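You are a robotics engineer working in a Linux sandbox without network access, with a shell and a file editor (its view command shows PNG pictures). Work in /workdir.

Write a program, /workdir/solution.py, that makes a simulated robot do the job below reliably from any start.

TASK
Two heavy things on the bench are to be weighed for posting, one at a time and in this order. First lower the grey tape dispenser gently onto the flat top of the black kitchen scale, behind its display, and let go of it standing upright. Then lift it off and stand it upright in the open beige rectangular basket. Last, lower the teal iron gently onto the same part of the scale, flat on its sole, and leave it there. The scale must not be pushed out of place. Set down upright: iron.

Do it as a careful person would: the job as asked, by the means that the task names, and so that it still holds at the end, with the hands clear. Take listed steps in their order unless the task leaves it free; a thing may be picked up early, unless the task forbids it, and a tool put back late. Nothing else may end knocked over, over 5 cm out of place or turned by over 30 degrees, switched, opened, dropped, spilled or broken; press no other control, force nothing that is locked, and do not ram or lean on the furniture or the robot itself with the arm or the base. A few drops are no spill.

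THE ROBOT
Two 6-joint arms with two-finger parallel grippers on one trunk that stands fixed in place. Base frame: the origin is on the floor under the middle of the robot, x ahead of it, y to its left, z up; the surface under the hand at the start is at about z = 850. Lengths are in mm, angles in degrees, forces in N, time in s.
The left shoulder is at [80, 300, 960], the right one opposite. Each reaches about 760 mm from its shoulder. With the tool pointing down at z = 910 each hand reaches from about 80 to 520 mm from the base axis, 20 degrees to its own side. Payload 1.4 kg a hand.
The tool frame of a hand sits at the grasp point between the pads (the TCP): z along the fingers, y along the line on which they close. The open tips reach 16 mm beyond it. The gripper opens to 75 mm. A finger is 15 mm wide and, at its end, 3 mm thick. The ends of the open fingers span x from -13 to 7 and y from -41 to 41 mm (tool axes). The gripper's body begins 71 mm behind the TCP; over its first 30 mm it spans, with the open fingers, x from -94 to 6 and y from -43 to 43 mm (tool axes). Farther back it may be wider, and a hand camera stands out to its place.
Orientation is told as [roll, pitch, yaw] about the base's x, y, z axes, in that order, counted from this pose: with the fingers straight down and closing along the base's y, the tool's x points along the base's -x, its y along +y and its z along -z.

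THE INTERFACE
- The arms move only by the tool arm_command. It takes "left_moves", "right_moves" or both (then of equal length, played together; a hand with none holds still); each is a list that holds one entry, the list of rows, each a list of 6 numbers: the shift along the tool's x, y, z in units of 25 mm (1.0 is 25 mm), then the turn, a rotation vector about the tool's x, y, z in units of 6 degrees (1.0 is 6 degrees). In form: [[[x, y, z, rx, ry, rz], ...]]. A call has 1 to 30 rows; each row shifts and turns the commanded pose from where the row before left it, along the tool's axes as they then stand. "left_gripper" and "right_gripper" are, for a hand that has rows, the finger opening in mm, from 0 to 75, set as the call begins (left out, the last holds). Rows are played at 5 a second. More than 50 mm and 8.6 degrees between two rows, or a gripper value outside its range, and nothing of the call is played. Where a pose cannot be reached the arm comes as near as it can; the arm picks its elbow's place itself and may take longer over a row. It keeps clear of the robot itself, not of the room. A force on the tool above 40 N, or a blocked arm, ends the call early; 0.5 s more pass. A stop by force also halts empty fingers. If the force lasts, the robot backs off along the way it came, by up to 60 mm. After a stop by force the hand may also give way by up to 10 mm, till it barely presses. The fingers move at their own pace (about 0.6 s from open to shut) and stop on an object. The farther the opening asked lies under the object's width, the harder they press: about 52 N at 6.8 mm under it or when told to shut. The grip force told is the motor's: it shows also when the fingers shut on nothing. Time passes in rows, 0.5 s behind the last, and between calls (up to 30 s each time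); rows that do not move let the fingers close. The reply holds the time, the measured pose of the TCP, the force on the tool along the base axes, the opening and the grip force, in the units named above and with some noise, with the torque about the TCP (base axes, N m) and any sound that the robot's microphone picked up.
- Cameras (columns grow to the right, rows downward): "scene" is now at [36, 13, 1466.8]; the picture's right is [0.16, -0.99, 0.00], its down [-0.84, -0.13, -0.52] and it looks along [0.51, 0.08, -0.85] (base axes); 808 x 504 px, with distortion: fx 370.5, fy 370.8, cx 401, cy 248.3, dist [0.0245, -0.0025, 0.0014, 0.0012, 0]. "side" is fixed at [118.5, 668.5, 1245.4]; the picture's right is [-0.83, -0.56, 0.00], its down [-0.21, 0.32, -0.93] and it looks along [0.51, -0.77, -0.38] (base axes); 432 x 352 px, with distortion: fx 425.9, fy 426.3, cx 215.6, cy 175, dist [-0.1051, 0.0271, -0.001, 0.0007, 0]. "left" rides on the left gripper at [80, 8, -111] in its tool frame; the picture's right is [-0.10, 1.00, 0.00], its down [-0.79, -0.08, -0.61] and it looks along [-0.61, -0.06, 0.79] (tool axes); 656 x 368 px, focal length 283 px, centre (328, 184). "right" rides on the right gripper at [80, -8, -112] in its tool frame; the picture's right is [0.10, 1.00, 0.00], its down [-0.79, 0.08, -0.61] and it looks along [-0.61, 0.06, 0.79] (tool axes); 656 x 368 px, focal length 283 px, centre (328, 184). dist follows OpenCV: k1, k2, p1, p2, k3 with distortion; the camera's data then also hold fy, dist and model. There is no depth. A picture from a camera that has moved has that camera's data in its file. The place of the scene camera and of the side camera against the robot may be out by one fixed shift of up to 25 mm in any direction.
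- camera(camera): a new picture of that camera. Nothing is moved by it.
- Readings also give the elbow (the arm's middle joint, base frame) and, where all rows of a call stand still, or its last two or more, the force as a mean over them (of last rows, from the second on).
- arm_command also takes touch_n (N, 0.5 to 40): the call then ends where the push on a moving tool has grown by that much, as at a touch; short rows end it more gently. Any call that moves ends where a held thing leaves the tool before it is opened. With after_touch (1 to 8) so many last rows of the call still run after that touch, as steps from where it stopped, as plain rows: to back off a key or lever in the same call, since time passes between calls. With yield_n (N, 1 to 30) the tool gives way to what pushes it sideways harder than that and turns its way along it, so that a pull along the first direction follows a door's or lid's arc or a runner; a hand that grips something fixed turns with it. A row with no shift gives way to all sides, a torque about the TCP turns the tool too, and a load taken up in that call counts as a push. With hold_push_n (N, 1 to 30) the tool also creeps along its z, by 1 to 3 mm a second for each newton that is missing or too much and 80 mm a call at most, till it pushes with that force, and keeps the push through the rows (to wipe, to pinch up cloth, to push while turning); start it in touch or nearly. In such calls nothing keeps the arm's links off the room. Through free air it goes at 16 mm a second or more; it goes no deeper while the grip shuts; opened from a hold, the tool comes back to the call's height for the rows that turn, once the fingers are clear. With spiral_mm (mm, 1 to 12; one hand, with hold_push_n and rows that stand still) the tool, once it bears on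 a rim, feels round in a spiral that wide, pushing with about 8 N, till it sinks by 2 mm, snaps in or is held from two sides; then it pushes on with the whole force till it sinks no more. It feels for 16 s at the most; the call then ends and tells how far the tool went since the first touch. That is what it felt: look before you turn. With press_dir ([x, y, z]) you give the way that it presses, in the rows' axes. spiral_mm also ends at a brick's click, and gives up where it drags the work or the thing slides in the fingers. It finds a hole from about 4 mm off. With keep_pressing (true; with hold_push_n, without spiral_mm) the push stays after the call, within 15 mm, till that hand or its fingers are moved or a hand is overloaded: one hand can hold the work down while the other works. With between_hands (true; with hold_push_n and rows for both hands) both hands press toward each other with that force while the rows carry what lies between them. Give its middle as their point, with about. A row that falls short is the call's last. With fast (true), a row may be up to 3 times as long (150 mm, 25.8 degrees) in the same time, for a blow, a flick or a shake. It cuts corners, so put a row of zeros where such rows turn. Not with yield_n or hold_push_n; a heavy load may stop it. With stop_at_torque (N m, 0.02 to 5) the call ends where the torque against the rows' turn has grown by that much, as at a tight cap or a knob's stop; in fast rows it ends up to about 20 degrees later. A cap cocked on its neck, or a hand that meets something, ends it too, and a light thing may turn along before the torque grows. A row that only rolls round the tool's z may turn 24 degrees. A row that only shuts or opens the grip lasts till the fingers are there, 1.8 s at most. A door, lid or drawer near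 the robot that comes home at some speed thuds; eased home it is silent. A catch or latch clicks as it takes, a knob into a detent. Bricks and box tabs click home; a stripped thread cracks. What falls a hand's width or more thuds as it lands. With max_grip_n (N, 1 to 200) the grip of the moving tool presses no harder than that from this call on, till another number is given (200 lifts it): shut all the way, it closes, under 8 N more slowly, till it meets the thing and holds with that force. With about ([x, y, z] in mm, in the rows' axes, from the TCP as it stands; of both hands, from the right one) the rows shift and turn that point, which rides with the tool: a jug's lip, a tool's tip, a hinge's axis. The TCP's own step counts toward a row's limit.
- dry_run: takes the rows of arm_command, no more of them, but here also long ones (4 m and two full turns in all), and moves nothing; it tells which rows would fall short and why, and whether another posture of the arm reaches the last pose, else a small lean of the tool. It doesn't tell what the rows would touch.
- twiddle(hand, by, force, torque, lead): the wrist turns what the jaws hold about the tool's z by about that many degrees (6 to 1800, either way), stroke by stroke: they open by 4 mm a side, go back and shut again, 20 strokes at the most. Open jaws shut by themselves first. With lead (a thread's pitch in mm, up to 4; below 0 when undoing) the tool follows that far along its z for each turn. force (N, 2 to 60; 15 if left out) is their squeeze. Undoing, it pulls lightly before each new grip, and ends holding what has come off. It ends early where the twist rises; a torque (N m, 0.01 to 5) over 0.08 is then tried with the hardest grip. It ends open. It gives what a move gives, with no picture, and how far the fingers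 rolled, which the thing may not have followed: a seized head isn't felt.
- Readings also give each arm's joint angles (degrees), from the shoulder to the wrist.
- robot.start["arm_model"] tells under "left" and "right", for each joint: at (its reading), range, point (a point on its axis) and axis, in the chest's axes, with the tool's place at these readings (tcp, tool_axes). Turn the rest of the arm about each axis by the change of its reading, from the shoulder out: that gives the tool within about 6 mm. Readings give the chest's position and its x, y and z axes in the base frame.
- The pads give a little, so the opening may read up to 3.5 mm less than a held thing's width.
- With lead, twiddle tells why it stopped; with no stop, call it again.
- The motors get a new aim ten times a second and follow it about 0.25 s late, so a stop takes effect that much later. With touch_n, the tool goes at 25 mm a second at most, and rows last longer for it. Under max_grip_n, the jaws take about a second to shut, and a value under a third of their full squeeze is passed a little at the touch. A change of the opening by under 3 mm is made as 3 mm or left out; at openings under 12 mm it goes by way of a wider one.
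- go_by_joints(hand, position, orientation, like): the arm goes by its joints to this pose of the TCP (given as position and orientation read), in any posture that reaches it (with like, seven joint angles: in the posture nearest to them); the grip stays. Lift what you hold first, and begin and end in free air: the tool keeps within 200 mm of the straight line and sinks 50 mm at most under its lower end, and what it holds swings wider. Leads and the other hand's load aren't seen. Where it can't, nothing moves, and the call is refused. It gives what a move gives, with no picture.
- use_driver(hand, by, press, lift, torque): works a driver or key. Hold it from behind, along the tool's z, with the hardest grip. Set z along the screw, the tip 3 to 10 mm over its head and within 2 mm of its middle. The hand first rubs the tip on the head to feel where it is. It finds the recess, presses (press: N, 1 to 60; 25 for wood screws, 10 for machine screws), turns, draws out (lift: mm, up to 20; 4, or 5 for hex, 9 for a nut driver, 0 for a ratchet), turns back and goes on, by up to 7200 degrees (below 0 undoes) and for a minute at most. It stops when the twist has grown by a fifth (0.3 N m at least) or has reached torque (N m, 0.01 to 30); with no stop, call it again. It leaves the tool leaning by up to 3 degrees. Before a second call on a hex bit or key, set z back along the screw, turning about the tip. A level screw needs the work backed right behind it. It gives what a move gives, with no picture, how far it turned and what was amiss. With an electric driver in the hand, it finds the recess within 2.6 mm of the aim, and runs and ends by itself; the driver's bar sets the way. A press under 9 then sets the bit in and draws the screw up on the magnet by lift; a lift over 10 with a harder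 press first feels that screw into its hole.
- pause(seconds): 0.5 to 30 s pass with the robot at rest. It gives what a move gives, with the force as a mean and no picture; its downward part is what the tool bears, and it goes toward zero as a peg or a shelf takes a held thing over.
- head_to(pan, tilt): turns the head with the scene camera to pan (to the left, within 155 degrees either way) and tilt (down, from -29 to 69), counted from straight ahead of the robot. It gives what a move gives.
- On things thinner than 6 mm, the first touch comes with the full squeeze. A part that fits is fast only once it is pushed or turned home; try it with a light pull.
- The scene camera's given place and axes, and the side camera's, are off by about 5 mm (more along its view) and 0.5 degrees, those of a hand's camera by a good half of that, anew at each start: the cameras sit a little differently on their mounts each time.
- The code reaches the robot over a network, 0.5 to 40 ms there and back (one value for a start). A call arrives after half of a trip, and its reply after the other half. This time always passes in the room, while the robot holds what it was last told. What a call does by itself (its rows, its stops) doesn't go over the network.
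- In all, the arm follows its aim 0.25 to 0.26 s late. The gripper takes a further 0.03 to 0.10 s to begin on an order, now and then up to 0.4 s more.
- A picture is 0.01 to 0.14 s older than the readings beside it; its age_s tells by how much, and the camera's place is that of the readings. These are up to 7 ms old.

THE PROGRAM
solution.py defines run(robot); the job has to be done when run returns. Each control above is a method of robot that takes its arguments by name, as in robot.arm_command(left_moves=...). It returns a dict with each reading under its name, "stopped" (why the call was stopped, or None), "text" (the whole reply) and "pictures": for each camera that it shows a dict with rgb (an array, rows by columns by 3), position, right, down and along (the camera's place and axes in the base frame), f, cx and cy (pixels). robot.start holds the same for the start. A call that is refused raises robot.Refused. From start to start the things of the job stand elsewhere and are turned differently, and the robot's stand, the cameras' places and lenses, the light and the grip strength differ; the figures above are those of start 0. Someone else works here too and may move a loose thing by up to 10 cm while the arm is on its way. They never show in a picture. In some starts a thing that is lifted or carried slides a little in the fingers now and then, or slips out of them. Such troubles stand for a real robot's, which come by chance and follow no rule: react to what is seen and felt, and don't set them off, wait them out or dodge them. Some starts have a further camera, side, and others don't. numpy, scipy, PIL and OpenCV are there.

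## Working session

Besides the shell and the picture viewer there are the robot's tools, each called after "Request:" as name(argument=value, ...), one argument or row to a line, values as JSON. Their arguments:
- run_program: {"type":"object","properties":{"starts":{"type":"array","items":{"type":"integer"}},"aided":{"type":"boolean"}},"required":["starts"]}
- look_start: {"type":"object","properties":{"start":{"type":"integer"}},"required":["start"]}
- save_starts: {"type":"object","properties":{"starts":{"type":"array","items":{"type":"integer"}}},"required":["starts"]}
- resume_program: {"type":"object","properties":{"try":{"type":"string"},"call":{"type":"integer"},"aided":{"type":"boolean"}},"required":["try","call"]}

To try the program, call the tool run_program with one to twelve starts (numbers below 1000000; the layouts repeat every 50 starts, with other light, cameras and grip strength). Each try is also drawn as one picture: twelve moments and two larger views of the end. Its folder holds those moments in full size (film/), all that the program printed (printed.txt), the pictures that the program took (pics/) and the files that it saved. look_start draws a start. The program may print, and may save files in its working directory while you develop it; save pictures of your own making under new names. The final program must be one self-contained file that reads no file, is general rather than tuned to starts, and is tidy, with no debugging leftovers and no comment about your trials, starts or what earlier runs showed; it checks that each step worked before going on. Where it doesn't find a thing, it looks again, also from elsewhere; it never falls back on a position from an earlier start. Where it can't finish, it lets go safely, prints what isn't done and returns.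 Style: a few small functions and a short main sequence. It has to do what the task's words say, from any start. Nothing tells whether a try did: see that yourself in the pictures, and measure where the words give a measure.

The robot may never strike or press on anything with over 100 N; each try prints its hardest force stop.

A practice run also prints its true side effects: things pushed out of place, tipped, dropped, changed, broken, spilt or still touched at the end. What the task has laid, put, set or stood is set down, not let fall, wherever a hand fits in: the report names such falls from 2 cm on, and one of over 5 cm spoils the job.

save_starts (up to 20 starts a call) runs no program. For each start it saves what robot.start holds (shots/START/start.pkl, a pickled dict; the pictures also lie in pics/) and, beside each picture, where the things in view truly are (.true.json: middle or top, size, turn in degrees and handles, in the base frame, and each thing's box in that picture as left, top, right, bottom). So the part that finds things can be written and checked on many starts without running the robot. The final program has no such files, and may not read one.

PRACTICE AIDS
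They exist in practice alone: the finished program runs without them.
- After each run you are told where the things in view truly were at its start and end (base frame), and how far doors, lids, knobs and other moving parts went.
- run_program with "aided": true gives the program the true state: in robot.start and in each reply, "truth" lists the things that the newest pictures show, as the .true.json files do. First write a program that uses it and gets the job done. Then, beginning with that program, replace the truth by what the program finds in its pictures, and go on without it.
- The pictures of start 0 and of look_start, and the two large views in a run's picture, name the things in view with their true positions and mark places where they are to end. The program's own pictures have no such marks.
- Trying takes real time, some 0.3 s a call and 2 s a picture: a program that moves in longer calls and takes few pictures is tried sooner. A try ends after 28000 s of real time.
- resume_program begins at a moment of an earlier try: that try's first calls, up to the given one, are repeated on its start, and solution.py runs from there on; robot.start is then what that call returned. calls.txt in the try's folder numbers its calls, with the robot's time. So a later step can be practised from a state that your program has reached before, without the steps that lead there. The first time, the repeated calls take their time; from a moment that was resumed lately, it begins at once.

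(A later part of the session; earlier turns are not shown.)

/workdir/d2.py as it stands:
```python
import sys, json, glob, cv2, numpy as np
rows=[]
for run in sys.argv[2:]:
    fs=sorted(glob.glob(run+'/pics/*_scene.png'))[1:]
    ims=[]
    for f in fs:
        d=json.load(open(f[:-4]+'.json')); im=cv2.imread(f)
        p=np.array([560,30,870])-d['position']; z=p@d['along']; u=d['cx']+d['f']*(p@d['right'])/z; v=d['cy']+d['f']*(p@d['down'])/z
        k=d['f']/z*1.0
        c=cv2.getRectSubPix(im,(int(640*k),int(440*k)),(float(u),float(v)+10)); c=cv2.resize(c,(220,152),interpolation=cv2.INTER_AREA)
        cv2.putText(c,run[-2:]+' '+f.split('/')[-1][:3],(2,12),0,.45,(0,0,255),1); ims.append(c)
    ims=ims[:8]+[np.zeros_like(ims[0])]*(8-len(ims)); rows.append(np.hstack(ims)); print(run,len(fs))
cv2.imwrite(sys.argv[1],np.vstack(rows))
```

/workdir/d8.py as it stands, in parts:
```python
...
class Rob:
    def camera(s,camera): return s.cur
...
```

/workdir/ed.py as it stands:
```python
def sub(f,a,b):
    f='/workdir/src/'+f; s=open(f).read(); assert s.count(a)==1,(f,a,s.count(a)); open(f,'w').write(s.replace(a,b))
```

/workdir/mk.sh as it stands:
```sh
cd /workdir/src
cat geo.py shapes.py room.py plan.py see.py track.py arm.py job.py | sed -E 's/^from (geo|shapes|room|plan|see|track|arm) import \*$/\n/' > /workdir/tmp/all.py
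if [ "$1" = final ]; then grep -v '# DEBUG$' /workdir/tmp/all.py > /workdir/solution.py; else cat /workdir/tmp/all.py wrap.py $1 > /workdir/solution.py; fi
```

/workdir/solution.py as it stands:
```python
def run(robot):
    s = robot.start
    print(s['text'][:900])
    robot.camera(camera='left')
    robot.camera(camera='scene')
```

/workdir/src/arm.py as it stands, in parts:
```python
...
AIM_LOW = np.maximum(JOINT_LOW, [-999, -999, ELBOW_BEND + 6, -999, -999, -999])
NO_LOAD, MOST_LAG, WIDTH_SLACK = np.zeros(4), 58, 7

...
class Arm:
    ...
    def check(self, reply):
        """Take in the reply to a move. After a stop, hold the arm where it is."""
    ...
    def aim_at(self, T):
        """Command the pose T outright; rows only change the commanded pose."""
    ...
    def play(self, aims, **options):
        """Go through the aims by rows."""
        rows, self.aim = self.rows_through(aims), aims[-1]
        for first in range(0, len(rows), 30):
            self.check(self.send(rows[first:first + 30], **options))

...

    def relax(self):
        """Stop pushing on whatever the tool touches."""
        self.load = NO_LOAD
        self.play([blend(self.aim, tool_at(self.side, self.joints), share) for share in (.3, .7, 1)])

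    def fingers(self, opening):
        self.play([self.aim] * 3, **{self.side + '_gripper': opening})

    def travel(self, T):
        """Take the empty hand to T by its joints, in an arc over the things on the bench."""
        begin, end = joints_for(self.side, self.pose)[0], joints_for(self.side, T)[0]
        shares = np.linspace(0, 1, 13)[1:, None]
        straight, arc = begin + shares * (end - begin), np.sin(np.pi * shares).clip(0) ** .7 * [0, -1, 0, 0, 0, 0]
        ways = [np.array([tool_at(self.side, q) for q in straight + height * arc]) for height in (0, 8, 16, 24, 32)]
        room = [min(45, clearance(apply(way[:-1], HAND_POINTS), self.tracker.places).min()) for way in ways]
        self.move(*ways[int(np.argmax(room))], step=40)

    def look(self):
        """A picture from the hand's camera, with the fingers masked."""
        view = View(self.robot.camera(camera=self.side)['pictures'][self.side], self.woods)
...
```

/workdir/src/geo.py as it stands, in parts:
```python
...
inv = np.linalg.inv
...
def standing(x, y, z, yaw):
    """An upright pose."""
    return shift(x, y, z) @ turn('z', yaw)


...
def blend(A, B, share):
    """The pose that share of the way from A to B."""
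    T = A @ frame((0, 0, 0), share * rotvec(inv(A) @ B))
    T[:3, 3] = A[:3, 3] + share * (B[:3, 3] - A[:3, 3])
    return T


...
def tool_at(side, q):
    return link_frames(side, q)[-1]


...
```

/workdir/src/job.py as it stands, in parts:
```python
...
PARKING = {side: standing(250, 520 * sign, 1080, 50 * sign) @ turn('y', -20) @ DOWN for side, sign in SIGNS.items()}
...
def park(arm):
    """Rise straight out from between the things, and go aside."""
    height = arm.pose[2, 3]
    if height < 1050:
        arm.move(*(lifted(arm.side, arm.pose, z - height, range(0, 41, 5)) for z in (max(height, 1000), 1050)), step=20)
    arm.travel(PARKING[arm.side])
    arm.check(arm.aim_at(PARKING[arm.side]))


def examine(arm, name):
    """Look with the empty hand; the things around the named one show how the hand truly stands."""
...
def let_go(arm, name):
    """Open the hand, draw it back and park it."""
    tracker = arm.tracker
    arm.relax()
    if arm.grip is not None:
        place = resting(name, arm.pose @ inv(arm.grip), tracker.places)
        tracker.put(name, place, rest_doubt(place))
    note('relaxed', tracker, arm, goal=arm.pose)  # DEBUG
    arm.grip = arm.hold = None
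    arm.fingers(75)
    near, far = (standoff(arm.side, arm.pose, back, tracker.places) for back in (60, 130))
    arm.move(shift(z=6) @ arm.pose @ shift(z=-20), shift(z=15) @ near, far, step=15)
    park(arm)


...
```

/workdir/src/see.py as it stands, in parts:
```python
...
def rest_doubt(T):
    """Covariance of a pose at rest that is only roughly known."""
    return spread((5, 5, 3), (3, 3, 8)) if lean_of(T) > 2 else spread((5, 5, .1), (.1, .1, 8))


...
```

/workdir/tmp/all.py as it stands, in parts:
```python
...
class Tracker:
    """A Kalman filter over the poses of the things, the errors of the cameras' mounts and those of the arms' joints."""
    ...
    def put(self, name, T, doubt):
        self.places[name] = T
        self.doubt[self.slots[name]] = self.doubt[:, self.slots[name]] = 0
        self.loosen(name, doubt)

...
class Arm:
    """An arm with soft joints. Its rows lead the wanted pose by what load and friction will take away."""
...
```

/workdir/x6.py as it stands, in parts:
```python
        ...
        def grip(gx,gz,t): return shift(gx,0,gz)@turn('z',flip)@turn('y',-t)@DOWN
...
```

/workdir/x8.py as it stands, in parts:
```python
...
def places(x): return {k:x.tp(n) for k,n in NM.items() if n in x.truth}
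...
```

View /workdir/tmp/m.png

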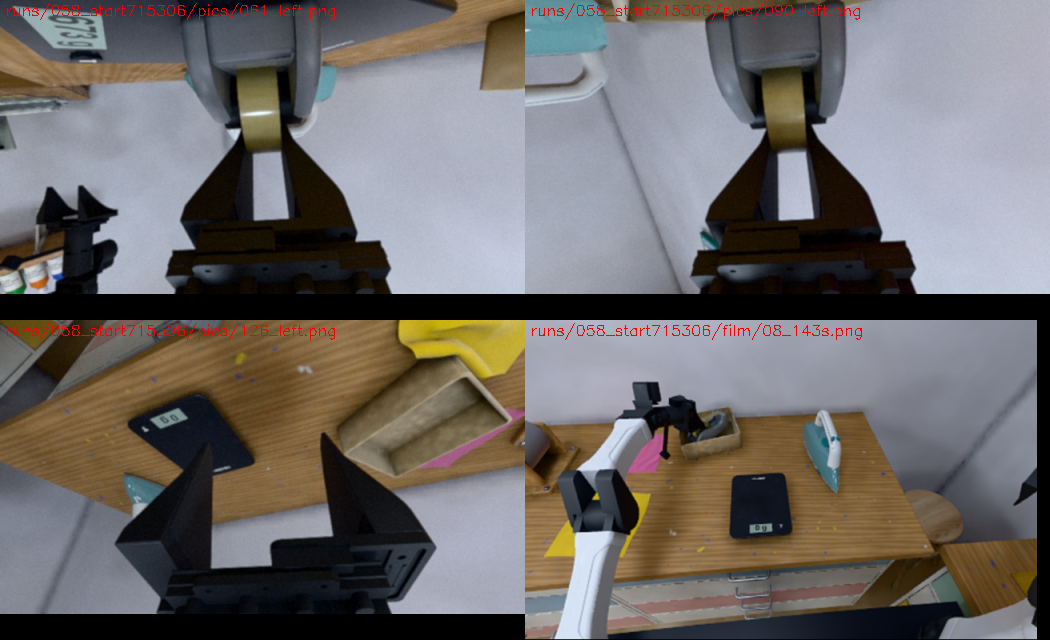

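```bash
cd /workdir && head -12 src/geo.py && python - <<'E'
from ed import sub
sub('arm.py','''    def relax(self):
        """Stop pushing on whatever the tool touches."""
        self.load = NO_LOAD
        self.play([blend(self.aim, tool_at(self.side, self.joints), share) for share in (.3, .7, 1)])

    def fingers(self, opening):
        self.play([self.aim] * 3, **{self.side + '_gripper': opening})
''','''    def fingers(self, opening):
        self.play([self.aim] * 3, **{self.side + '_gripper': opening})

    def release(self):
        """Stop pushing and open the fingers; if something holds them up, take them off it, or they would carry it along."""
        self.load = NO_LOAD
        for _ in range(3):
            with suppress(Trouble):
                self.play([blend(self.aim, tool_at(self.side, self.joints), share) for share in (.3, .7, 1)])
                self.fingers(75)
                break
        if self.opening < NEARLY_OPEN:
            self.fingers((self.opening + self.width) / 2)
''')
sub('arm.py','NO_LOAD, MOST_LAG, WIDTH_SLACK = np.zeros(4), 58, 7','NO_LOAD, MOST_LAG, WIDTH_SLACK, NEARLY_OPEN = np.zeros(4), 58, 7, 70')
sub('job.py','''    arm.relax()
''','''    arm.release()
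''')
sub('job.py','''    arm.grip = arm.hold = None
    arm.fingers(75)
''','''    arm.grip = arm.hold = None
''')
sub('job.py','''    """Rise straight out from between the things, and go aside."""''','''    """Rise straight out from between the things, and wait aside with open fingers."""''')
sub('job.py','''    arm.check(arm.aim_at(PARKING[arm.side]))
''','''    arm.check(arm.aim_at(PARKING[arm.side]))
    if arm.opening < NEARLY_OPEN:
        arm.fingers(75)
''')
E
grep -n "relax" src/*.py
```

```text
"""Weigh the tape dispenser and then the iron on the kitchen scale.

The things are found by fitting models of their shapes to the pictures. A Kalman filter keeps their poses, and the errors of the
cameras and the joints. Each move is planned from these poses, and is checked by a new look before the next one begins.
Poses are 4x4 matrices; lengths are in mm and angles in degrees unless noted.
"""
import cv2
import numpy as np
from scipy import ndimage
from scipy.linalg import block_diag
from scipy.optimize import linprog
from scipy.spatial import ConvexHull
src/job.py:163:    note('relaxed', tracker, arm, goal=arm.pose)  # DEBUG
```

```bash
cd /workdir && python - <<'E'
from ed import sub
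sub('geo.py','"""\nimport cv2\n','"""\nfrom contextlib import suppress\n\nimport cv2\n')
E
sh mk.sh final && cp solution.py tmp/final_next.py && cat >> solution.py <<'E'


def run(robot):
    reply = robot.camera(camera='left')
    robot.start['pictures'] = reply['pictures']
    tracker = Tracker()
    for n, T in dict(scale=standing(460, 0, 850, 0), basket=standing(769, 171, 850, 105), iron=standing(620, -230, 850, 2), dispenser=standing(770, 175, 856, 141)).items():
        tracker.put(n, T, rest_doubt(T))
    arm = Arm(robot, 'left', tracker)
    arm.width, arm.grip = 19, inv(tracker.places['dispenser']) @ arm.pose
    print('grip', arm.grip[:3, 3].round(1), arm.opening)
    check = arm.check
    def logged(reply):
        print(reply['t'], reply['left_position'], reply['left_width'], reply['left_ft_force'], reply['stopped'])
        check(reply)
    arm.check = logged
    let_go(arm, 'dispenser')
E
```

```text
(no output)
```

Request:
resume_program(
  try="058_start715306",
  call=93,
)

```text
start 715306: the program ran to its end; ended at 175 s after 9 calls; force stops 0; side effects: none; picture: runs/060_start715306/film.png
truly, at the start (base frame, mm): tape dispenser middle [383.0, 255.0, 886.0], turned 136.0 degrees; kitchen scale pan top [478.0, 0.0, 868.0], turned -90.0 degrees; scrap basket top [769.0, 171.0, 856.0], turned 105.0 degrees; iron middle [620.0, -230.0, 926.0], turned 2.0 degrees; felt square middle [442.0, 438.0, 851.0], its own corners [[350.0, 548.0, 851.0], [331.0, 352.0, 851.0], [528.0, 332.0, 852.0], [548.0, 528.0, 851.0]], 100% lying open; kitchen scale tare button middle [374.0, -55.0, 869.0], slid to -0.0 (shut 0.0, open 2.0); iron heat dial middle [635.0, -230.0, 929.0], turned to 0.0 degrees (shut 0.0, open 270.0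); linen square middle [715.0, 436.0, 851.0], its own corners [[606.0, 533.0, 852.0], [615.0, 338.0, 851.0], [812.0, 346.0, 853.0], [803.0, 540.0, 853.0]], 100% lying open; scrap basket middle [769.0, 171.0, 885.0], turned 105.0 degrees; kitchen scale middle [460.0, 0.0, 859.0], turned -90.0 degrees; tailors chalk drawer middle [536.0, 47.0, 688.0], slid to 0.0 (shut 0.0, open 382.0); foil board middle [170.0, -650.0, 852.0], turned -180.0 degrees; drum carder crank middle [546.0, 720.0, 996.0], turned to 0.0 degrees (shut 0.0, open 360.0)
truly, at the end (base frame, mm): tape dispenser middle [770.0, 175.0, 892.0], turned 142.0 degrees; kitchen scale pan top [478.0, 0.0, 868.0], turned -90.0 degrees; scrap basket top [769.0, 171.0, 856.0], turned 105.0 degrees; iron middle [620.0, -230.0, 926.0], turned 2.0 degrees; foil board middle [170.0, -650.0, 852.0], turned -180.0 degrees; embossing mill crank middle [50.0, -733.0, 1001.0], turned to 0.0 degrees (shut 0.0, open 1080.0); felt square middle [442.0, 438.0, 851.0], its own corners [[350.0, 548.0, 851.0], [331.0, 352.0, 851.0], [528.0, 332.0, 852.0], [548.0, 528.0, 851.0]], 100% lying open; drum carder crank middle [546.0, 720.0, 996.0], turned to 0.0 degrees (shut 0.0, open 360.0); embossing mill bed middle [150.0, -850.0, 885.0], slid to 0.0 (shut 0.0, open 200.0); foil board middle [-70.0, -650.0, 852.0], turned -180.0 degrees; embossing mill pattern roll middle [50.0, -850.0, 916.0], turned to 0.0 degrees (shut 0.0, open 360.0)
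truly, parts that move: kitchen scale tare button slides from 0 (shut) to 2 (open) mm: -0 at the start, -0 to -0 on the way, -0 at the end; iron heat dial turns from 0 (shut) to 270 (open) degrees: 0 at the start, 0 to 0 on the way, 0 at the end; tailors chalk drawer slides from 0 (shut) to 382 (open) mm: 0 at the start, 0 to 0 on the way, 0 at the end; drum carder crank turns from 0 (shut) to 360 (open) degrees: 0 at the start, 0 to 0 on the way, 0 at the end; embossing mill crank turns from 0 (shut) to 1080 (open) degrees: 0 at the start, 0 to 0 on the way, 0 at the end; embossing mill bed slides from 0 (shut) to 200 (open) mm: 0 at the start, 0 to 0 on the way, 0 at the end; big beads drawer slides from 0 (shut) to 382 (open) mm: 0 at the start, 0 to 0 on the way, 0 at the end; drum carder drum turns from 0 (shut) to 360 (open) degrees: 0 at the start, 0 to 0 on the way, 0 at the end
grip [29.4  3.3 66.2] 18.8
152.0 [745.1, 190.8, 922.2] 18.8 [4.3, 0.4, 0.6] None
158.8 [745.3, 192.4, 922.4] 28.6 [5.3, -0.9, 1.0] None
160.1 [745.4, 191.2, 922.3] 23.5 [-0.4, -0.4, -0.1] None
164.3 [651.9, 263.1, 974.9] 23.5 [6.2, 0.5, 0.1] None
167.0 [651.8, 263.3, 1055.4] 23.5 [-4.1, -0.9, -2.3] None
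172.7 [249.7, 518.0, 1080.3] 23.5 [2.5, 1.5, 1.7] None
173.5 [249.9, 518.1, 1080.2] 23.5 [-0.7, -2.3, -2.0] None
175.2 [250.0, 518.8, 1079.7] 74.6 [-0.9, -2.1, -1.3] None
```

```bash
cd /workdir && sh mk.sh final && md5sum solution.py
```

```text
f494d73f8e00ee5f3dd42db52b574f8b  solution.py
```

```bash
cd /workdir && md5sum solution.py && cp solution.py old/final_061.py && cp -r src old/src_ctx10d
```

```text
f494d73f8e00ee5f3dd42db52b574f8b  solution.py
```

Request:
run_program(
  starts=[204856,937151,612473,85289,749634,356946,528310,173515,690816,410218],
)

```text
start 204856: the program ran to its end; ended at 296 s after 186 calls; force stops 0; side effects: none; picture: runs/061_start204856/film.png
truly, at the start (base frame, mm): tape dispenser middle [383.0, 255.0, 886.0], turned 136.0 degrees; kitchen scale pan top [478.0, 0.0, 868.0], turned -90.0 degrees; iron middle [620.0, -230.0, 926.0], turned 2.0 degrees; felt square middle [442.0, 438.0, 851.0], its own corners [[350.0, 548.0, 851.0], [331.0, 352.0, 851.0], [528.0, 332.0, 852.0], [548.0, 528.0, 851.0]], 100% lying open; kitchen scale tare button middle [374.0, -55.0, 869.0], slid to -0.0 (shut 0.0, open 2.0); iron heat dial middle [635.0, -230.0, 929.0], turned to 0.0 degrees (shut 0.0, open 270.0); linen square middle [715.0, 436.0, 851.0], its own corners [[606.0, 533.0, 852.0], [615.0, 338.0, 851.0], [812.0, 346.0, 853.0], [803.0, 540.0, 853.0]], 100% lying open; scrap basket middle [769.0, 171.0, 885.0], turned 105.0 degrees; kitchen scale middle [460.0, 0.0, 859.0], turned -90.0 degrees; tailors chalk drawer middle [536.0, 47.0, 688.0], slid to 0.0 (shut 0.0, open 382.0); foil board middle [170.0, -650.0, 852.0], turned -180.0 degrees; drum carder crank middle [546.0, 720.0, 996.0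], turned to 0.0 degrees (shut 0.0, open 360.0); drum carder drum middle [650.0, 720.0, 960.0], turned to 0.0 degrees (shut 0.0, open 360.0)
truly, at the end (base frame, mm): tape dispenser middle [773.0, 175.0, 892.0], turned 141.0 degrees; scrap basket top [769.0, 171.0, 856.0], turned 104.0 degrees; iron middle [474.0, -1.0, 944.0], turned 90.0 degrees; foil board middle [170.0, -650.0, 852.0], turned -180.0 degrees; felt square middle [442.0, 438.0, 851.0], its own corners [[350.0, 548.0, 851.0], [331.0, 352.0, 851.0], [528.0, 332.0, 852.0], [548.0, 528.0, 851.0]], 100% lying open; drum carder crank middle [546.0, 720.0, 996.0], turned to 0.0 degrees (shut 0.0, open 360.0); embossing mill bed middle [150.0, -850.0, 885.0], slid to 0.0 (shut 0.0, open 200.0); embossing mill pattern roll middle [50.0, -850.0, 916.0], turned to 0.0 degrees (shut 0.0, open 360.0)
truly, parts that move: kitchen scale tare button slides from 0 (shut) to 2 (open) mm: -0 at the start, -0 to -0 on the way, -0 at the end; iron heat dial turns from 0 (shut) to 270 (open) degrees: 0 at the start, 0 to 0 on the way, 0 at the end; tailors chalk drawer slides from 0 (shut) to 382 (open) mm: 0 at the start, 0 to 0 on the way, 0 at the end; drum carder crank turns from 0 (shut) to 360 (open) degrees: 0 at the start, 0 to 0 on the way, 0 at the end; drum carder drum turns from 0 (shut) to 360 (open) degrees: 0 at the start, 0 to 0 on the way, 0 at the end; embossing mill bed slides from 0 (shut) to 200 (open) mm: 0 at the start, 0 to 0 on the way, 0 at the end; embossing mill pattern roll turns from 0 (shut) to 360 (open) degrees: 0 at the start, 0 to 0 on the way, 0 at the end; big beads drawer slides from 0 (shut) to 382 (open) mm: 0 at the start, 0 to 0 on the way, 0 at the end
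Trouble: the held thing left the tool.
Trouble: the dispenser is not in the hand.

start 937151: the program ran to its end; ended at 252 s after 174 calls; force stops 0; side effects: none; picture: runs/061_start937151/film.png
truly, at the start (base frame, mm): tape dispenser middle [400.0, 183.0, 886.0], turned -159.0 degrees; kitchen scale pan top [528.0, -50.0, 868.0], turned -90.0 degrees; scrap basket top [794.0, 89.0, 856.0], turned 15.0 degrees; iron middle [475.0, -314.0, 926.0], turned 153.0 degrees; felt square middle [492.0, 388.0, 851.0], its own corners [[400.0, 498.0, 851.0], [381.0, 302.0, 851.0], [578.0, 282.0, 852.0], [598.0, 478.0, 851.0]], 100% lying open; iron heat dial middle [462.0, -307.0, 929.0], turned to 0.0 degrees (shut 0.0, open 270.0); kitchen scale tare button middle [424.0, -105.0, 869.0], slid to -0.0 (shut 0.0, open 2.0); foil board middle [220.0, -700.0, 852.0], turned -180.0 degrees; kitchen scale middle [510.0, -50.0, 859.0], turned -90.0 degrees; linen square middle [765.0, 386.0, 851.0], its own corners [[656.0, 483.0, 852.0], [665.0, 288.0, 851.0], [862.0, 296.0, 853.0], [853.0, 490.0, 853.0]], 100% lying open; tailors chalk drawer middle [586.0, -3.0, 688.0], slid to 0.0 (shut 0.0, open 382.0); drum carder crank middle [596.0, 670.0, 996.0], turned to 0.0 degrees (shut 0.0, open 360.0); scrap basket middle [794.0, 89.0, 885.0], turned 15.0 degrees
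truly, at the end (base frame, mm): tape dispenser middle [790.0, 101.0, 892.0], turned 165.0 degrees; kitchen scale pan top [528.0, -50.0, 868.0], turned -90.0 degrees; iron middle [525.0, -49.0, 944.0], turned -97.0 degrees; foil board middle [220.0, -700.0, 852.0], turned -180.0 degrees; embossing mill crank middle [100.0, -783.0, 1001.0], turned to 0.0 degrees (shut 0.0, open 1080.0); felt square middle [492.0, 388.0, 851.0], its own corners [[400.0, 498.0, 851.0], [381.0, 302.0, 851.0], [578.0, 282.0, 852.0], [598.0, 478.0, 851.0]], 100% lying open; drum carder crank middle [596.0, 670.0, 996.0], turned to 0.0 degrees (shut 0.0, open 360.0); foil board middle [-20.0, -700.0, 852.0], turned -180.0 degrees; embossing mill bed middle [200.0, -900.0, 885.0], slid to 0.0 (shut 0.0, open 200.0); embossing mill pattern roll middle [100.0, -900.0, 916.0], turned to 0.0 degrees (shut 0.0, open 360.0)
truly, parts that move: iron heat dial turns from 0 (shut) to 270 (open) degrees: 0 at the start, 0 to 0 on the way, 0 at the end; kitchen scale tare button slides from 0 (shut) to 2 (open) mm: -0 at the start, -0 to -0 on the way, -0 at the end; tailors chalk drawer slides from 0 (shut) to 382 (open) mm: 0 at the start, 0 to 0 on the way, 0 at the end; drum carder crank turns from 0 (shut) to 360 (open) degrees: 0 at the start, 0 to 0 on the way, 0 at the end; embossing mill crank turns from 0 (shut) to 1080 (open) degrees: 0 at the start, 0 to 0 on the way, 0 at the end; embossing mill bed slides from 0 (shut) to 200 (open) mm: 0 at the start, 0 to 0 on the way, 0 at the end; embossing mill pattern roll turns from 0 (shut) to 360 (open) degrees: 0 at the start, 0 to 0 on the way, 0 at the end; big beads drawer slides from 0 (shut) to 382 (open) mm: 0 at the start, 0 to 0 on the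 way, 0 at the end

start 612473: the program ran to its end; ended at 334 s after 209 calls; force stops 0; side effects: none; picture: runs/061_start612473/film.png
truly, at the start (base frame, mm): tape dispenser middle [478.0, 198.0, 886.0], turned -73.0 degrees; kitchen scale pan top [528.0, -50.0, 868.0], turned -90.0 degrees; scrap basket top [818.0, 117.0, 856.0], turned 66.0 degrees; iron middle [454.0, -388.0, 926.0], turned 170.0 degrees; iron heat dial middle [439.0, -385.0, 929.0], turned to 0.0 degrees (shut 0.0, open 270.0); kitchen scale tare button middle [424.0, -105.0, 869.0], slid to -0.0 (shut 0.0, open 2.0); felt square middle [492.0, 388.0, 851.0], its own corners [[400.0, 498.0, 851.0], [381.0, 302.0, 851.0], [578.0, 282.0, 852.0], [598.0, 478.0, 851.0]], 100% lying open; kitchen scale middle [510.0, -50.0, 859.0], turned -90.0 degrees; tailors chalk drawer middle [586.0, -3.0, 688.0], slid to 0.0 (shut 0.0, open 382.0)
truly, at the end (base frame, mm): tape dispenser middle [784.0, 111.0, 892.0], turned 157.0 degrees; kitchen scale pan top [528.0, -50.0, 868.0], turned -90.0 degrees; scrap basket top [793.0, 126.0, 856.0], turned 66.0 degrees; iron middle [523.0, -49.0, 944.0], turned -93.0 degrees; foil board middle [220.0, -700.0, 852.0], turned -180.0 degrees; embossing mill crank middle [100.0, -783.0, 1001.0], turned to 0.0 degrees (shut 0.0, open 1080.0); felt square middle [493.0, 388.0, 851.0], its own corners [[400.0, 498.0, 851.0], [383.0, 301.0, 851.0], [581.0, 283.0, 852.0], [598.0, 479.0, 851.0]], 100% lying open; drum carder crank middle [596.0, 670.0, 996.0], turned to 0.0 degrees (shut 0.0, open 360.0); embossing mill bed middle [200.0, -900.0, 885.0], slid to 0.0 (shut 0.0, open 200.0); embossing mill pattern roll middle [100.0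, -900.0, 916.0], turned to 0.0 degrees (shut 0.0, open 360.0)
truly, parts that move: iron heat dial turns from 0 (shut) to 270 (open) degrees: 0 at the start, 0 to 0 on the way, 0 at the end; kitchen scale tare button slides from 0 (shut) to 2 (open) mm: -0 at the start, -0 to -0 on the way, -0 at the end; tailors chalk drawer slides from 0 (shut) to 382 (open) mm: 0 at the start, 0 to 0 on the way, 0 at the end; drum carder crank turns from 0 (shut) to 360 (open) degrees: 0 at the start, 0 to 0 on the way, 0 at the end; embossing mill crank turns from 0 (shut) to 1080 (open) degrees: 0 at the start, 0 to 0 on the way, 0 at the end; embossing mill bed slides from 0 (shut) to 200 (open) mm: 0 at the start, 0 to 0 on the way, 0 at the end; drum carder drum turns from 0 (shut) to 360 (open) degrees: 0 at the start, 0 to 0 on the way, 0 at the end; big beads drawer slides from 0 (shut) to 382 (open) mm: 0 at the start, 0 to 0 on the way, 0 at the end

start 85289: the program ran to its end; ended at 271 s after 167 calls; force stops 0; side effects: none; picture: runs/061_start85289/film.png
truly, at the start (base frame, mm): tape dispenser middle [387.0, 149.0, 886.0], turned -177.0 degrees; kitchen scale pan top [478.0, -100.0, 868.0], turned -90.0 degrees; scrap basket top [753.0, 97.0, 856.0], turned 173.0 degrees; iron middle [591.0, -383.0, 926.0], turned 110.0 degrees; felt square middle [442.0, 338.0, 851.0], its own corners [[350.0, 448.0, 851.0], [331.0, 252.0, 851.0], [528.0, 232.0, 852.0], [548.0, 428.0, 851.0]], 100% lying open; kitchen scale tare button middle [374.0, -155.0, 869.0], slid to -0.0 (shut 0.0, open 2.0); iron heat dial middle [586.0, -369.0, 929.0], turned to 0.0 degrees (shut 0.0, open 270.0); kitchen scale middle [460.0, -100.0, 859.0],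 turned -90.0 degrees; linen square middle [715.0, 336.0, 851.0], its own corners [[606.0, 433.0, 852.0], [615.0, 238.0, 851.0], [812.0, 246.0, 853.0], [803.0, 440.0, 853.0]], 100% lying open; tailors chalk drawer middle [536.0, -53.0, 688.0], slid to 0.0 (shut 0.0, open 382.0); scrap basket middle [753.0, 97.0, 885.0], turned 173.0 degrees; drum carder drum middle [650.0, 620.0, 960.0], turned to 0.0 degrees (shut 0.0, open 360.0)
truly, at the end (base frame, mm): tape dispenser middle [751.0, 109.0, 892.0], turned 172.0 degrees; kitchen scale pan top [478.0, -100.0, 868.0], turned -90.0 degrees; iron middle [479.0, -97.0, 944.0], turned 107.0 degrees; drum carder crank middle [546.0, 620.0, 996.0], turned to 0.0 degrees (shut 0.0, open 360.0); foil board middle [170.0, -750.0, 852.0], turned -180.0 degrees; felt square middle [442.0, 338.0, 851.0], its own corners [[350.0, 448.0, 851.0], [331.0, 252.0, 851.0], [528.0, 232.0, 852.0], [548.0, 428.0, 851.0]], 100% lying open; drum carder drum middle [650.0, 620.0, 960.0], turned to 0.0 degrees (shut 0.0, open 360.0); wool feed board middle [470.0, 820.0, 862.0], turned -90.0 degrees; kitchen scale tare button middle [374.0, -155.0, 869.0], slid to -0.0 (shut 0.0, open 2.0)
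truly, parts that move: kitchen scale tare button slides from 0 (shut) to 2 (open) mm: -0 at the start, -0 to -0 on the way, -0 at the end; iron heat dial turns from 0 (shut) to 270 (open) degrees: 0 at the start, 0 to 0 on the way, 0 at the end; tailors chalk drawer slides from 0 (shut) to 382 (open) mm: 0 at the start, 0 to 0 on the way, 0 at the end; drum carder drum turns from 0 (shut) to 360 (open) degrees: 0 at the start, 0 to 0 on the way, 0 at the end; embossing mill crank turns from 0 (shut) to 1080 (open) degrees: 0 at the start, 0 to 0 on the way, 0 at the end; drum carder crank turns from 0 (shut) to 360 (open) degrees: 0 at the start, 0 to 0 on the way, 0 at the end; big beads drawer slides from 0 (shut) to 382 (open) mm: 0 at the start, 0 to 0 on the way, 0 at the end
Trouble: the iron is not where it was.

start 749634: the program ran to its end; ended at 320 s after 172 calls; force stops 0; side effects: none; picture: runs/061_start749634/film.png
truly, at the start (base frame, mm): tape dispenser middle [419.0, 46.0, 886.0], turned -84.0 degrees; kitchen scale pan top [478.0, -150.0, 868.0], turned -90.0 degrees; scrap basket top [735.0, -14.0, 856.0], turned 30.0 degrees; iron middle [443.0, -377.0, 926.0], turned -147.0 degrees; felt square middle [442.0, 288.0, 851.0], its own corners [[350.0, 398.0, 851.0], [331.0, 202.0, 851.0], [528.0, 182.0, 852.0], [548.0, 378.0, 851.0]], 100% lying open; kitchen scale tare button middle [374.0, -205.0, 869.0], slid to -0.0 (shut 0.0, open 2.0); iron heat dial middle [430.0, -385.0, 929.0], turned to 0.0 degrees (shut 0.0, open 270.0); kitchen scale middle [460.0, -150.0, 859.0], turned -90.0 degrees; linen square middle [715.0, 286.0, 851.0], its own corners [[606.0, 383.0, 852.0], [615.0, 188.0, 851.0], [812.0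, 196.0, 853.0], [803.0, 390.0, 853.0]], 100% lying open; drum carder crank middle [546.0, 570.0, 996.0], turned to 0.0 degrees (shut 0.0, open 360.0); tailors chalk drawer middle [536.0, -103.0, 688.0], slid to 0.0 (shut 0.0, open 382.0); drum carder drum middle [650.0, 570.0, 960.0], turned to 0.0 degrees (shut 0.0, open 360.0)
truly, at the end (base frame, mm): tape dispenser middle [738.0, -12.0, 892.0], turned -132.0 degrees; kitchen scale pan top [478.0, -150.0, 868.0], turned -90.0 degrees; iron middle [479.0, -147.0, 944.0], turned -95.0 degrees; drum carder crank middle [546.0, 570.0, 996.0], turned to 0.0 degrees (shut 0.0, open 360.0); felt square middle [442.0, 288.0, 851.0], its own corners [[350.0, 398.0, 851.0], [331.0, 202.0, 851.0], [528.0, 182.0, 852.0], [548.0, 378.0, 851.0]], 100% lying open; foil board middle [170.0, -800.0, 852.0], turned -180.0 degrees; kitchen scale tare button middle [374.0, -205.0, 869.0], slid to -0.0 (shut 0.0, open 2.0); wool feed board middle [470.0, 770.0, 862.0], turned -90.0 degrees; drum carder drum middle [650.0, 570.0, 960.0], turned to 0.0 degrees (shut 0.0, open 360.0); iron heat dial middle [478.0, -162.0, 947.0], turned to 0.0 degrees (shut 0.0, open 270.0)
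truly, parts that move: kitchen scale tare button slides from 0 (shut) to 2 (open) mm: -0 at the start, -0 to -0 on the way, -0 at the end; iron heat dial turns from 0 (shut) to 270 (open) degrees: 0 at the start, 0 to 0 on the way, 0 at the end; drum carder crank turns from 0 (shut) to 360 (open) degrees: 0 at the start, 0 to 0 on the way, 0 at the end; tailors chalk drawer slides from 0 (shut) to 382 (open) mm: 0 at the start, 0 to 0 on the way, 0 at the end; drum carder drum turns from 0 (shut) to 360 (open) degrees: 0 at the start, 0 to 0 on the way, 0 at the end; big beads drawer slides from 0 (shut) to 382 (open) mm: 0 at the start, 0 to 0 on the way, 0 at the end
Trouble: the held thing left the tool.
Trouble: the dispenser is not in the hand.
Trouble: the dispenser is not where it was.

start 356946: the program ran to its end; ended at 239 s after 158 calls; force stops 0; side effects: none; picture: runs/061_start356946/film.png
truly, at the start (base frame, mm): tape dispenser middle [409.0, 231.0, 886.0], turned -110.0 degrees; kitchen scale pan top [478.0, 0.0, 868.0], turned -90.0 degrees; scrap basket top [753.0, 208.0, 856.0], turned 176.0 degrees; iron middle [524.0, -241.0, 926.0], turned 27.0 degrees; felt square middle [442.0, 438.0, 851.0], its own corners [[350.0, 548.0, 851.0], [331.0, 352.0, 851.0], [528.0, 332.0, 852.0], [548.0, 528.0, 851.0]], 100% lying open; iron heat dial middle [537.0, -234.0, 929.0], turned to 0.0 degrees (shut 0.0, open 270.0); kitchen scale tare button middle [374.0, -55.0, 869.0], slid to -0.0 (shut 0.0, open 2.0); kitchen scale middle [460.0, 0.0, 859.0], turned -90.0 degrees; foil board middle [170.0, -650.0, 852.0], turned -180.0 degrees; tailors chalk drawer middle [536.0, 47.0, 688.0], slid to 0.0 (shut 0.0, open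 382.0); linen square middle [715.0, 436.0, 851.0], its own corners [[606.0, 533.0, 852.0], [615.0, 338.0, 851.0], [812.0, 346.0, 853.0], [803.0, 540.0, 853.0]], 100% lying open
truly, at the end (base frame, mm): tape dispenser middle [761.0, 217.0, 892.0], turned 176.0 degrees; kitchen scale pan top [478.0, 0.0, 868.0], turned -90.0 degrees; iron middle [485.0, 0.0, 944.0], turned 86.0 degrees; foil board middle [170.0, -650.0, 852.0], turned -180.0 degrees; felt square middle [442.0, 438.0, 851.0], its own corners [[350.0, 548.0, 851.0], [331.0, 352.0, 851.0], [528.0, 332.0, 852.0], [548.0, 528.0, 851.0]], 100% lying open; drum carder crank middle [546.0, 720.0, 996.0], turned to 0.0 degrees (shut 0.0, open 360.0); embossing mill bed middle [150.0, -850.0, 885.0], slid to 0.0 (shut 0.0, open 200.0); foil board middle [-70.0, -650.0, 852.0], turned -180.0 degrees; embossing mill pattern roll middle [50.0, -850.0, 916.0], turned to 0.0 degrees (shut 0.0, open 360.0)
truly, parts that move: iron heat dial turns from 0 (shut) to 270 (open) degrees: 0 at the start, 0 to 0 on the way, 0 at the end; kitchen scale tare button slides from 0 (shut) to 2 (open) mm: -0 at the start, -0 to -0 on the way, -0 at the end; tailors chalk drawer slides from 0 (shut) to 382 (open) mm: 0 at the start, 0 to 0 on the way, 0 at the end; drum carder crank turns from 0 (shut) to 360 (open) degrees: 0 at the start, 0 to 0 on the way, 0 at the end; embossing mill bed slides from 0 (shut) to 200 (open) mm: 0 at the start, 0 to 0 on the way, 0 at the end; big beads drawer slides from 0 (shut) to 382 (open) mm: 0 at the start, 0 to 0 on the way, 0 at the end; embossing mill pattern roll turns from 0 (shut) to 360 (open) degrees: 0 at the start, 0 to 0 on the way, 0 at the end

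start 528310: the program ran to its end; ended at 236 s after 143 calls; force stops 0; side effects: none; picture: runs/061_start528310/film.png
truly, at the start (base frame, mm): tape dispenser middle [424.0, 66.0, 886.0], turned -148.0 degrees; kitchen scale pan top [528.0, -150.0, 868.0], turned -90.0 degrees; scrap basket top [685.0, 78.0, 856.0], turned -2.0 degrees; iron middle [450.0, -429.0, 926.0], turned 152.0 degrees; felt square middle [492.0, 288.0, 851.0], its own corners [[400.0, 398.0, 851.0], [381.0, 202.0, 851.0], [578.0, 182.0, 852.0], [598.0, 378.0, 851.0]], 100% lying open; kitchen scale tare button middle [424.0, -205.0, 869.0], slid to -0.0 (shut 0.0, open 2.0); kitchen scale middle [510.0, -150.0, 859.0], turned -90.0 degrees; iron heat dial middle [437.0, -422.0, 929.0], turned to 0.0 degrees (shut 0.0, open 270.0); tailors chalk drawer middle [586.0, -103.0, 688.0], slid to 0.0 (shut 0.0, open 382.0); scrap basket middle [685.0, 78.0, 885.0], turned -2.0 degrees; linen square middle [765.0, 286.0, 851.0], its own corners [[656.0, 383.0, 852.0], [665.0, 188.0, 851.0], [862.0, 196.0, 853.0], [853.0, 390.0, 853.0]], 100% lying open; drum carder drum middle [700.0, 570.0, 960.0], turned to 0.0 degrees (shut 0.0, open 360.0); big beads drawer middle [586.0, -103.0, 510.0], slid to 0.0 (shut 0.0, open 382.0)
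truly, at the end (base frame, mm): tape dispenser middle [687.0, 77.0, 892.0], turned 179.0 degrees; kitchen scale pan top [528.0, -150.0, 868.0], turned -90.0 degrees; scrap basket top [686.0, 78.0, 856.0], turned -2.0 degrees; iron middle [524.0, -157.0, 944.0], turned -94.0 degrees; foil board middle [220.0, -800.0, 852.0], turned -180.0 degrees; drum carder crank middle [596.0, 570.0, 996.0], turned to 0.0 degrees (shut 0.0, open 360.0); embossing mill crank middle [100.0, -883.0, 1001.0], turned to 0.0 degrees (shut 0.0, open 1080.0); felt square middle [492.0, 288.0, 851.0], its own corners [[400.0, 398.0, 851.0], [381.0, 202.0, 851.0], [578.0, 182.0, 852.0], [598.0, 378.0, 851.0]], 100% lying open; kitchen scale tare button middle [424.0, -205.0, 869.0], slid to -0.0 (shut 0.0, open 2.0); wool feed board middle [520.0, 770.0, 862.0], turned -90.0 degrees; foil board middle [-20.0, -800.0, 852.0], turned -180.0 degrees
truly, parts that move: kitchen scale tare button slides from 0 (shut) to 2 (open) mm: -0 at the start, -0 to -0 on the way, -0 at the end; iron heat dial turns from 0 (shut) to 270 (open) degrees: 0 at the start, 0 to 0 on the way, 0 at the end; tailors chalk drawer slides from 0 (shut) to 382 (open) mm: 0 at the start, 0 to 0 on the way, 0 at the end; drum carder drum turns from 0 (shut) to 360 (open) degrees: 0 at the start, 0 to 0 on the way, 0 at the end; big beads drawer slides from 0 (shut) to 382 (open) mm: 0 at the start, 0 to 0 on the way, 0 at the end; embossing mill crank turns from 0 (shut) to 1080 (open) degrees: 0 at the start, 0 to 0 on the way, 0 at the end; drum carder crank turns from 0 (shut) to 360 (open) degrees: 0 at the start, 0 to 0 on the way, 0 at the end

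start 173515: the program ran to its end; ended at 321 s after 186 calls; force stops 0; side effects: none; picture: runs/061_start173515/film.png
truly, at the start (base frame, mm): tape dispenser middle [382.0, 112.0, 886.0], turned -68.0 degrees; kitchen scale pan top [478.0, -100.0, 868.0], turned -90.0 degrees; scrap basket top [735.0, 95.0, 856.0], turned 81.0 degrees; iron middle [470.0, -365.0, 926.0], turned -44.0 degrees; felt square middle [442.0, 338.0, 851.0], its own corners [[350.0, 448.0, 851.0], [331.0, 252.0, 851.0], [528.0, 232.0, 852.0], [548.0, 428.0, 851.0]], 100% lying open; kitchen scale tare button middle [374.0, -155.0, 869.0], slid to -0.0 (shut 0.0, open 2.0); iron heat dial middle [481.0, -375.0, 929.0], turned to 0.0 degrees (shut 0.0, open 270.0); kitchen scale middle [460.0, -100.0, 859.0], turned -90.0 degrees; linen square middle [715.0, 336.0, 851.0], its own corners [[606.0, 433.0, 852.0], [615.0, 238.0, 851.0], [812.0, 246.0, 853.0], [803.0, 440.0, 853.0]], 100% lying open; drum carder crank middle [546.0, 620.0, 996.0], turned to 0.0 degrees (shut 0.0, open 360.0); tailors chalk drawer middle [536.0, -53.0, 688.0], slid to 0.0 (shut 0.0, open 382.0); scrap basket middle [735.0, 95.0, 885.0], turned 81.0 degrees; drum carder drum middle [650.0, 620.0, 960.0], turned to 0.0 degrees (shut 0.0, open 360.0)
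truly, at the end (base frame, mm): tape dispenser middle [740.0, 112.0, 892.0], turned 171.0 degrees; kitchen scale pan top [478.0, -100.0, 868.0], turned -90.0 degrees; iron middle [470.0, -112.0, 944.0], turned 86.0 degrees; drum carder crank middle [546.0, 620.0, 996.0], turned to 0.0 degrees (shut 0.0, open 360.0); foil board middle [170.0, -750.0, 852.0], turned -180.0 degrees; felt square middle [442.0, 338.0, 851.0], its own corners [[350.0, 448.0, 851.0], [331.0, 252.0, 851.0], [528.0, 232.0, 852.0], [548.0, 428.0, 851.0]], 100% lying open; wool feed board middle [470.0, 820.0, 862.0], turned -90.0 degrees; drum carder drum middle [650.0, 620.0, 960.0], turned to 0.0 degrees (shut 0.0, open 360.0); kitchen scale tare button middle [374.0, -155.0, 869.0], slid to -0.0 (shut 0.0, open 2.0)
truly, parts that move: kitchen scale tare button slides from 0 (shut) to 2 (open) mm: -0 at the start, -0 to -0 on the way, -0 at the end; iron heat dial turns from 0 (shut) to 270 (open) degrees: 0 at the start, 0 to 0 on the way, 0 at the end; drum carder crank turns from 0 (shut) to 360 (open) degrees: 0 at the start, 0 to 0 on the way, 0 at the end; tailors chalk drawer slides from 0 (shut) to 382 (open) mm: 0 at the start, 0 to 0 on the way, 0 at the end; drum carder drum turns from 0 (shut) to 360 (open) degrees: 0 at the start, 0 to 0 on the way, 0 at the end; embossing mill crank turns from 0 (shut) to 1080 (open) degrees: 0 at the start, 0 to 0 on the way, 0 at the end; big beads drawer slides from 0 (shut) to 382 (open) mm: 0 at the start, 0 to 0 on the way, 0 at the end

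start 690816: the program ran to its end; ended at 326 s after 207 calls; force stops 0; side effects: none; picture: runs/061_start690816/film.png
truly, at the start (base frame, mm): tape dispenser middle [437.0, 134.0, 886.0], turned -150.0 degrees; kitchen scale pan top [528.0, -100.0, 868.0], turned -90.0 degrees; scrap basket top [810.0, 94.0, 856.0], turned -141.0 degrees; iron middle [634.0, -438.0, 926.0], turned 37.0 degrees; felt square middle [492.0, 338.0, 851.0], its own corners [[400.0, 448.0, 851.0], [381.0, 252.0, 851.0], [578.0, 232.0, 852.0], [598.0, 428.0, 851.0]], 100% lying open; kitchen scale tare button middle [424.0, -155.0, 869.0], slid to -0.0 (shut 0.0, open 2.0); kitchen scale middle [510.0, -100.0, 859.0], turned -90.0 degrees; iron heat dial middle [646.0, -429.0, 929.0], turned to 0.0 degrees (shut 0.0, open 270.0); tailors chalk drawer middle [586.0, -53.0, 688.0], slid to 0.0 (shut 0.0, open 382.0); linen square middle [765.0, 336.0, 851.0], its own corners [[656.0, 433.0, 852.0], [665.0, 238.0, 851.0], [862.0, 246.0, 853.0], [853.0, 440.0, 853.0]], 100% lying open; drum carder crank middle [596.0, 620.0, 996.0], turned to 0.0 degrees (shut 0.0, open 360.0); drum carder drum middle [700.0, 620.0, 960.0], turned to 0.0 degrees (shut 0.0, open 360.0)
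truly, at the end (base frame, mm): tape dispenser middle [777.0, 87.0, 892.0], turned 171.0 degrees; kitchen scale pan top [528.0, -100.0, 868.0], turned -90.0 degrees; iron middle [527.0, -95.0, 944.0], turned 90.0 degrees; foil board middle [220.0, -750.0, 852.0], turned -180.0 degrees; embossing mill crank middle [100.0, -833.0, 1001.0], turned to 0.0 degrees (shut 0.0, open 1080.0); drum carder crank middle [596.0, 620.0, 996.0], turned to 0.0 degrees (shut 0.0, open 360.0); felt square middle [492.0, 338.0, 851.0], its own corners [[400.0, 448.0, 851.0], [381.0, 252.0, 851.0], [578.0, 232.0, 852.0], [598.0, 428.0, 851.0]], 100% lying open; foil board middle [-20.0, -750.0, 852.0], turned -180.0 degrees
truly, parts that move: kitchen scale tare button slides from 0 (shut) to 2 (open) mm: -0 at the start, -0 to -0 on the way, -0 at the end; iron heat dial turns from 0 (shut) to 270 (open) degrees: 0 at the start, 0 to 0 on the way, 0 at the end; tailors chalk drawer slides from 0 (shut) to 382 (open) mm: 0 at the start, 0 to 0 on the way, 0 at the end; drum carder crank turns from 0 (shut) to 360 (open) degrees: 0 at the start, 0 to 0 on the way, 0 at the end; drum carder drum turns from 0 (shut) to 360 (open) degrees: 0 at the start, 0 to 0 on the way, 0 at the end; embossing mill crank turns from 0 (shut) to 1080 (open) degrees: 0 at the start, 0 to 0 on the way, 0 at the end; big beads drawer slides from 0 (shut) to 382 (open) mm: 0 at the start, 0 to 0 on the way, 0 at the end
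Trouble: the held thing left the tool.
Trouble: the dispenser is not in the hand.
Trouble: the dispenser is not where it was.

start 410218: the program ran to its end; ended at 260 s after 148 calls; force stops 0; side effects: none; picture: runs/061_start410218/film.png
truly, at the start (base frame, mm): tape dispenser middle [399.0, 72.0, 886.0], turned -134.0 degrees; kitchen scale pan top [478.0, -100.0, 868.0], turned -90.0 degrees; scrap basket top [743.0, 53.0, 856.0], turned -53.0 degrees; iron middle [489.0, -292.0, 926.0], turned -178.0 degrees; felt square middle [442.0, 338.0, 851.0], its own corners [[350.0, 448.0, 851.0], [331.0, 252.0, 851.0], [528.0, 232.0, 852.0], [548.0, 428.0, 851.0]], 100% lying open; iron heat dial middle [474.0, -293.0, 929.0], turned to 0.0 degrees (shut 0.0, open 270.0); kitchen scale tare button middle [374.0, -155.0, 869.0], slid to -0.0 (shut 0.0, open 2.0); kitchen scale middle [460.0, -100.0, 859.0], turned -90.0 degrees; linen square middle [715.0, 336.0, 851.0], its own corners [[606.0, 433.0, 852.0], [615.0, 238.0, 851.0], [812.0, 246.0, 853.0], [803.0, 440.0, 853.0]], 100% lying open; drum carder crank middle [546.0, 620.0, 996.0], turned to 0.0 degrees (shut 0.0, open 360.0); foil board middle [170.0, -750.0, 852.0], turned -180.0 degrees; drum carder drum middle [650.0, 620.0, 960.0], turned to 0.0 degrees (shut 0.0, open 360.0); scrap basket middle [743.0, 53.0, 885.0], turned -53.0 degrees; tailors chalk drawer middle [536.0, -53.0, 688.0], slid to 0.0 (shut 0.0, open 382.0)
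truly, at the end (base frame, mm): tape dispenser middle [745.0, 58.0, 892.0], turned 151.0 degrees; kitchen scale pan top [478.0, -100.0, 868.0], turned -90.0 degrees; iron middle [478.0, -115.0, 944.0], turned -95.0 degrees; drum carder crank middle [546.0, 620.0, 996.0], turned to 0.0 degrees (shut 0.0, open 360.0); foil board middle [170.0, -750.0, 852.0], turned -180.0 degrees; felt square middle [442.0, 338.0, 851.0], its own corners [[350.0, 448.0, 851.0], [331.0, 252.0, 851.0], [528.0, 232.0, 852.0], [548.0, 428.0, 851.0]], 100% lying open; embossing mill crank middle [50.0, -833.0, 1001.0], turned to 0.0 degrees (shut 0.0, open 1080.0); wool feed board middle [470.0, 820.0, 862.0], turned -90.0 degrees; kitchen scale tare button middle [374.0, -155.0, 869.0], slid to -0.0 (shut 0.0, open 2.0); drum carder drum middle [650.0, 620.0, 960.0], turned to 0.0 degrees (shut 0.0, open 360.0)
truly, parts that move: iron heat dial turns from 0 (shut) to 270 (open) degrees: 0 at the start, 0 to 0 on the way, 0 at the end; kitchen scale tare button slides from 0 (shut) to 2 (open) mm: -0 at the start, -0 to -0 on the way, -0 at the end; drum carder crank turns from 0 (shut) to 360 (open) degrees: 0 at the start, 0 to 0 on the way, 0 at the end; drum carder drum turns from 0 (shut) to 360 (open) degrees: 0 at the start, 0 to 0 on the way, 0 at the end; tailors chalk drawer slides from 0 (shut) to 382 (open) mm: 0 at the start, 0 to 0 on the way, 0 at the end; embossing mill crank turns from 0 (shut) to 1080 (open) degrees: 0 at the start, 0 to 0 on the way, 0 at the end; big beads drawer slides from 0 (shut) to 382 (open) mm: 0 at the start, 0 to 0 on the way, 0 at the end
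Trouble: the dispenser is not where it was.
```

```bash
cd /workdir && md5sum solution.py old/final_061.py && wc -l solution.py && ls -d runs/061* && python d2.py tmp/m1.png $(ls -d runs/061* | head -5) && python d2.py tmp/m2.png $(ls -d runs/061* | tail -5) && ls -la tmp/m1.png tmp/m2.png
```

```text
f494d73f8e00ee5f3dd42db52b574f8b  solution.py
f494d73f8e00ee5f3dd42db52b574f8b  old/final_061.py
1390 solution.py
runs/061_start173515
runs/061_start204856
runs/061_start356946
runs/061_start410218
runs/061_start528310
runs/061_start612473
runs/061_start690816
runs/061_start749634
runs/061_start85289
runs/061_start937151
runs/061_start173515 6
runs/061_start204856 6
runs/061_start356946 5
runs/061_start410218 7
runs/061_start528310 5
runs/061_start612473 6
runs/061_start690816 7
runs/061_start749634 8
runs/061_start85289 6
runs/061_start937151 5
-rw-r--r-- 1 agent agent 1391315 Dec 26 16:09 tmp/m1.png
-rw-r--r-- 1 agent agent 1463284 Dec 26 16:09 tmp/m2.png
```

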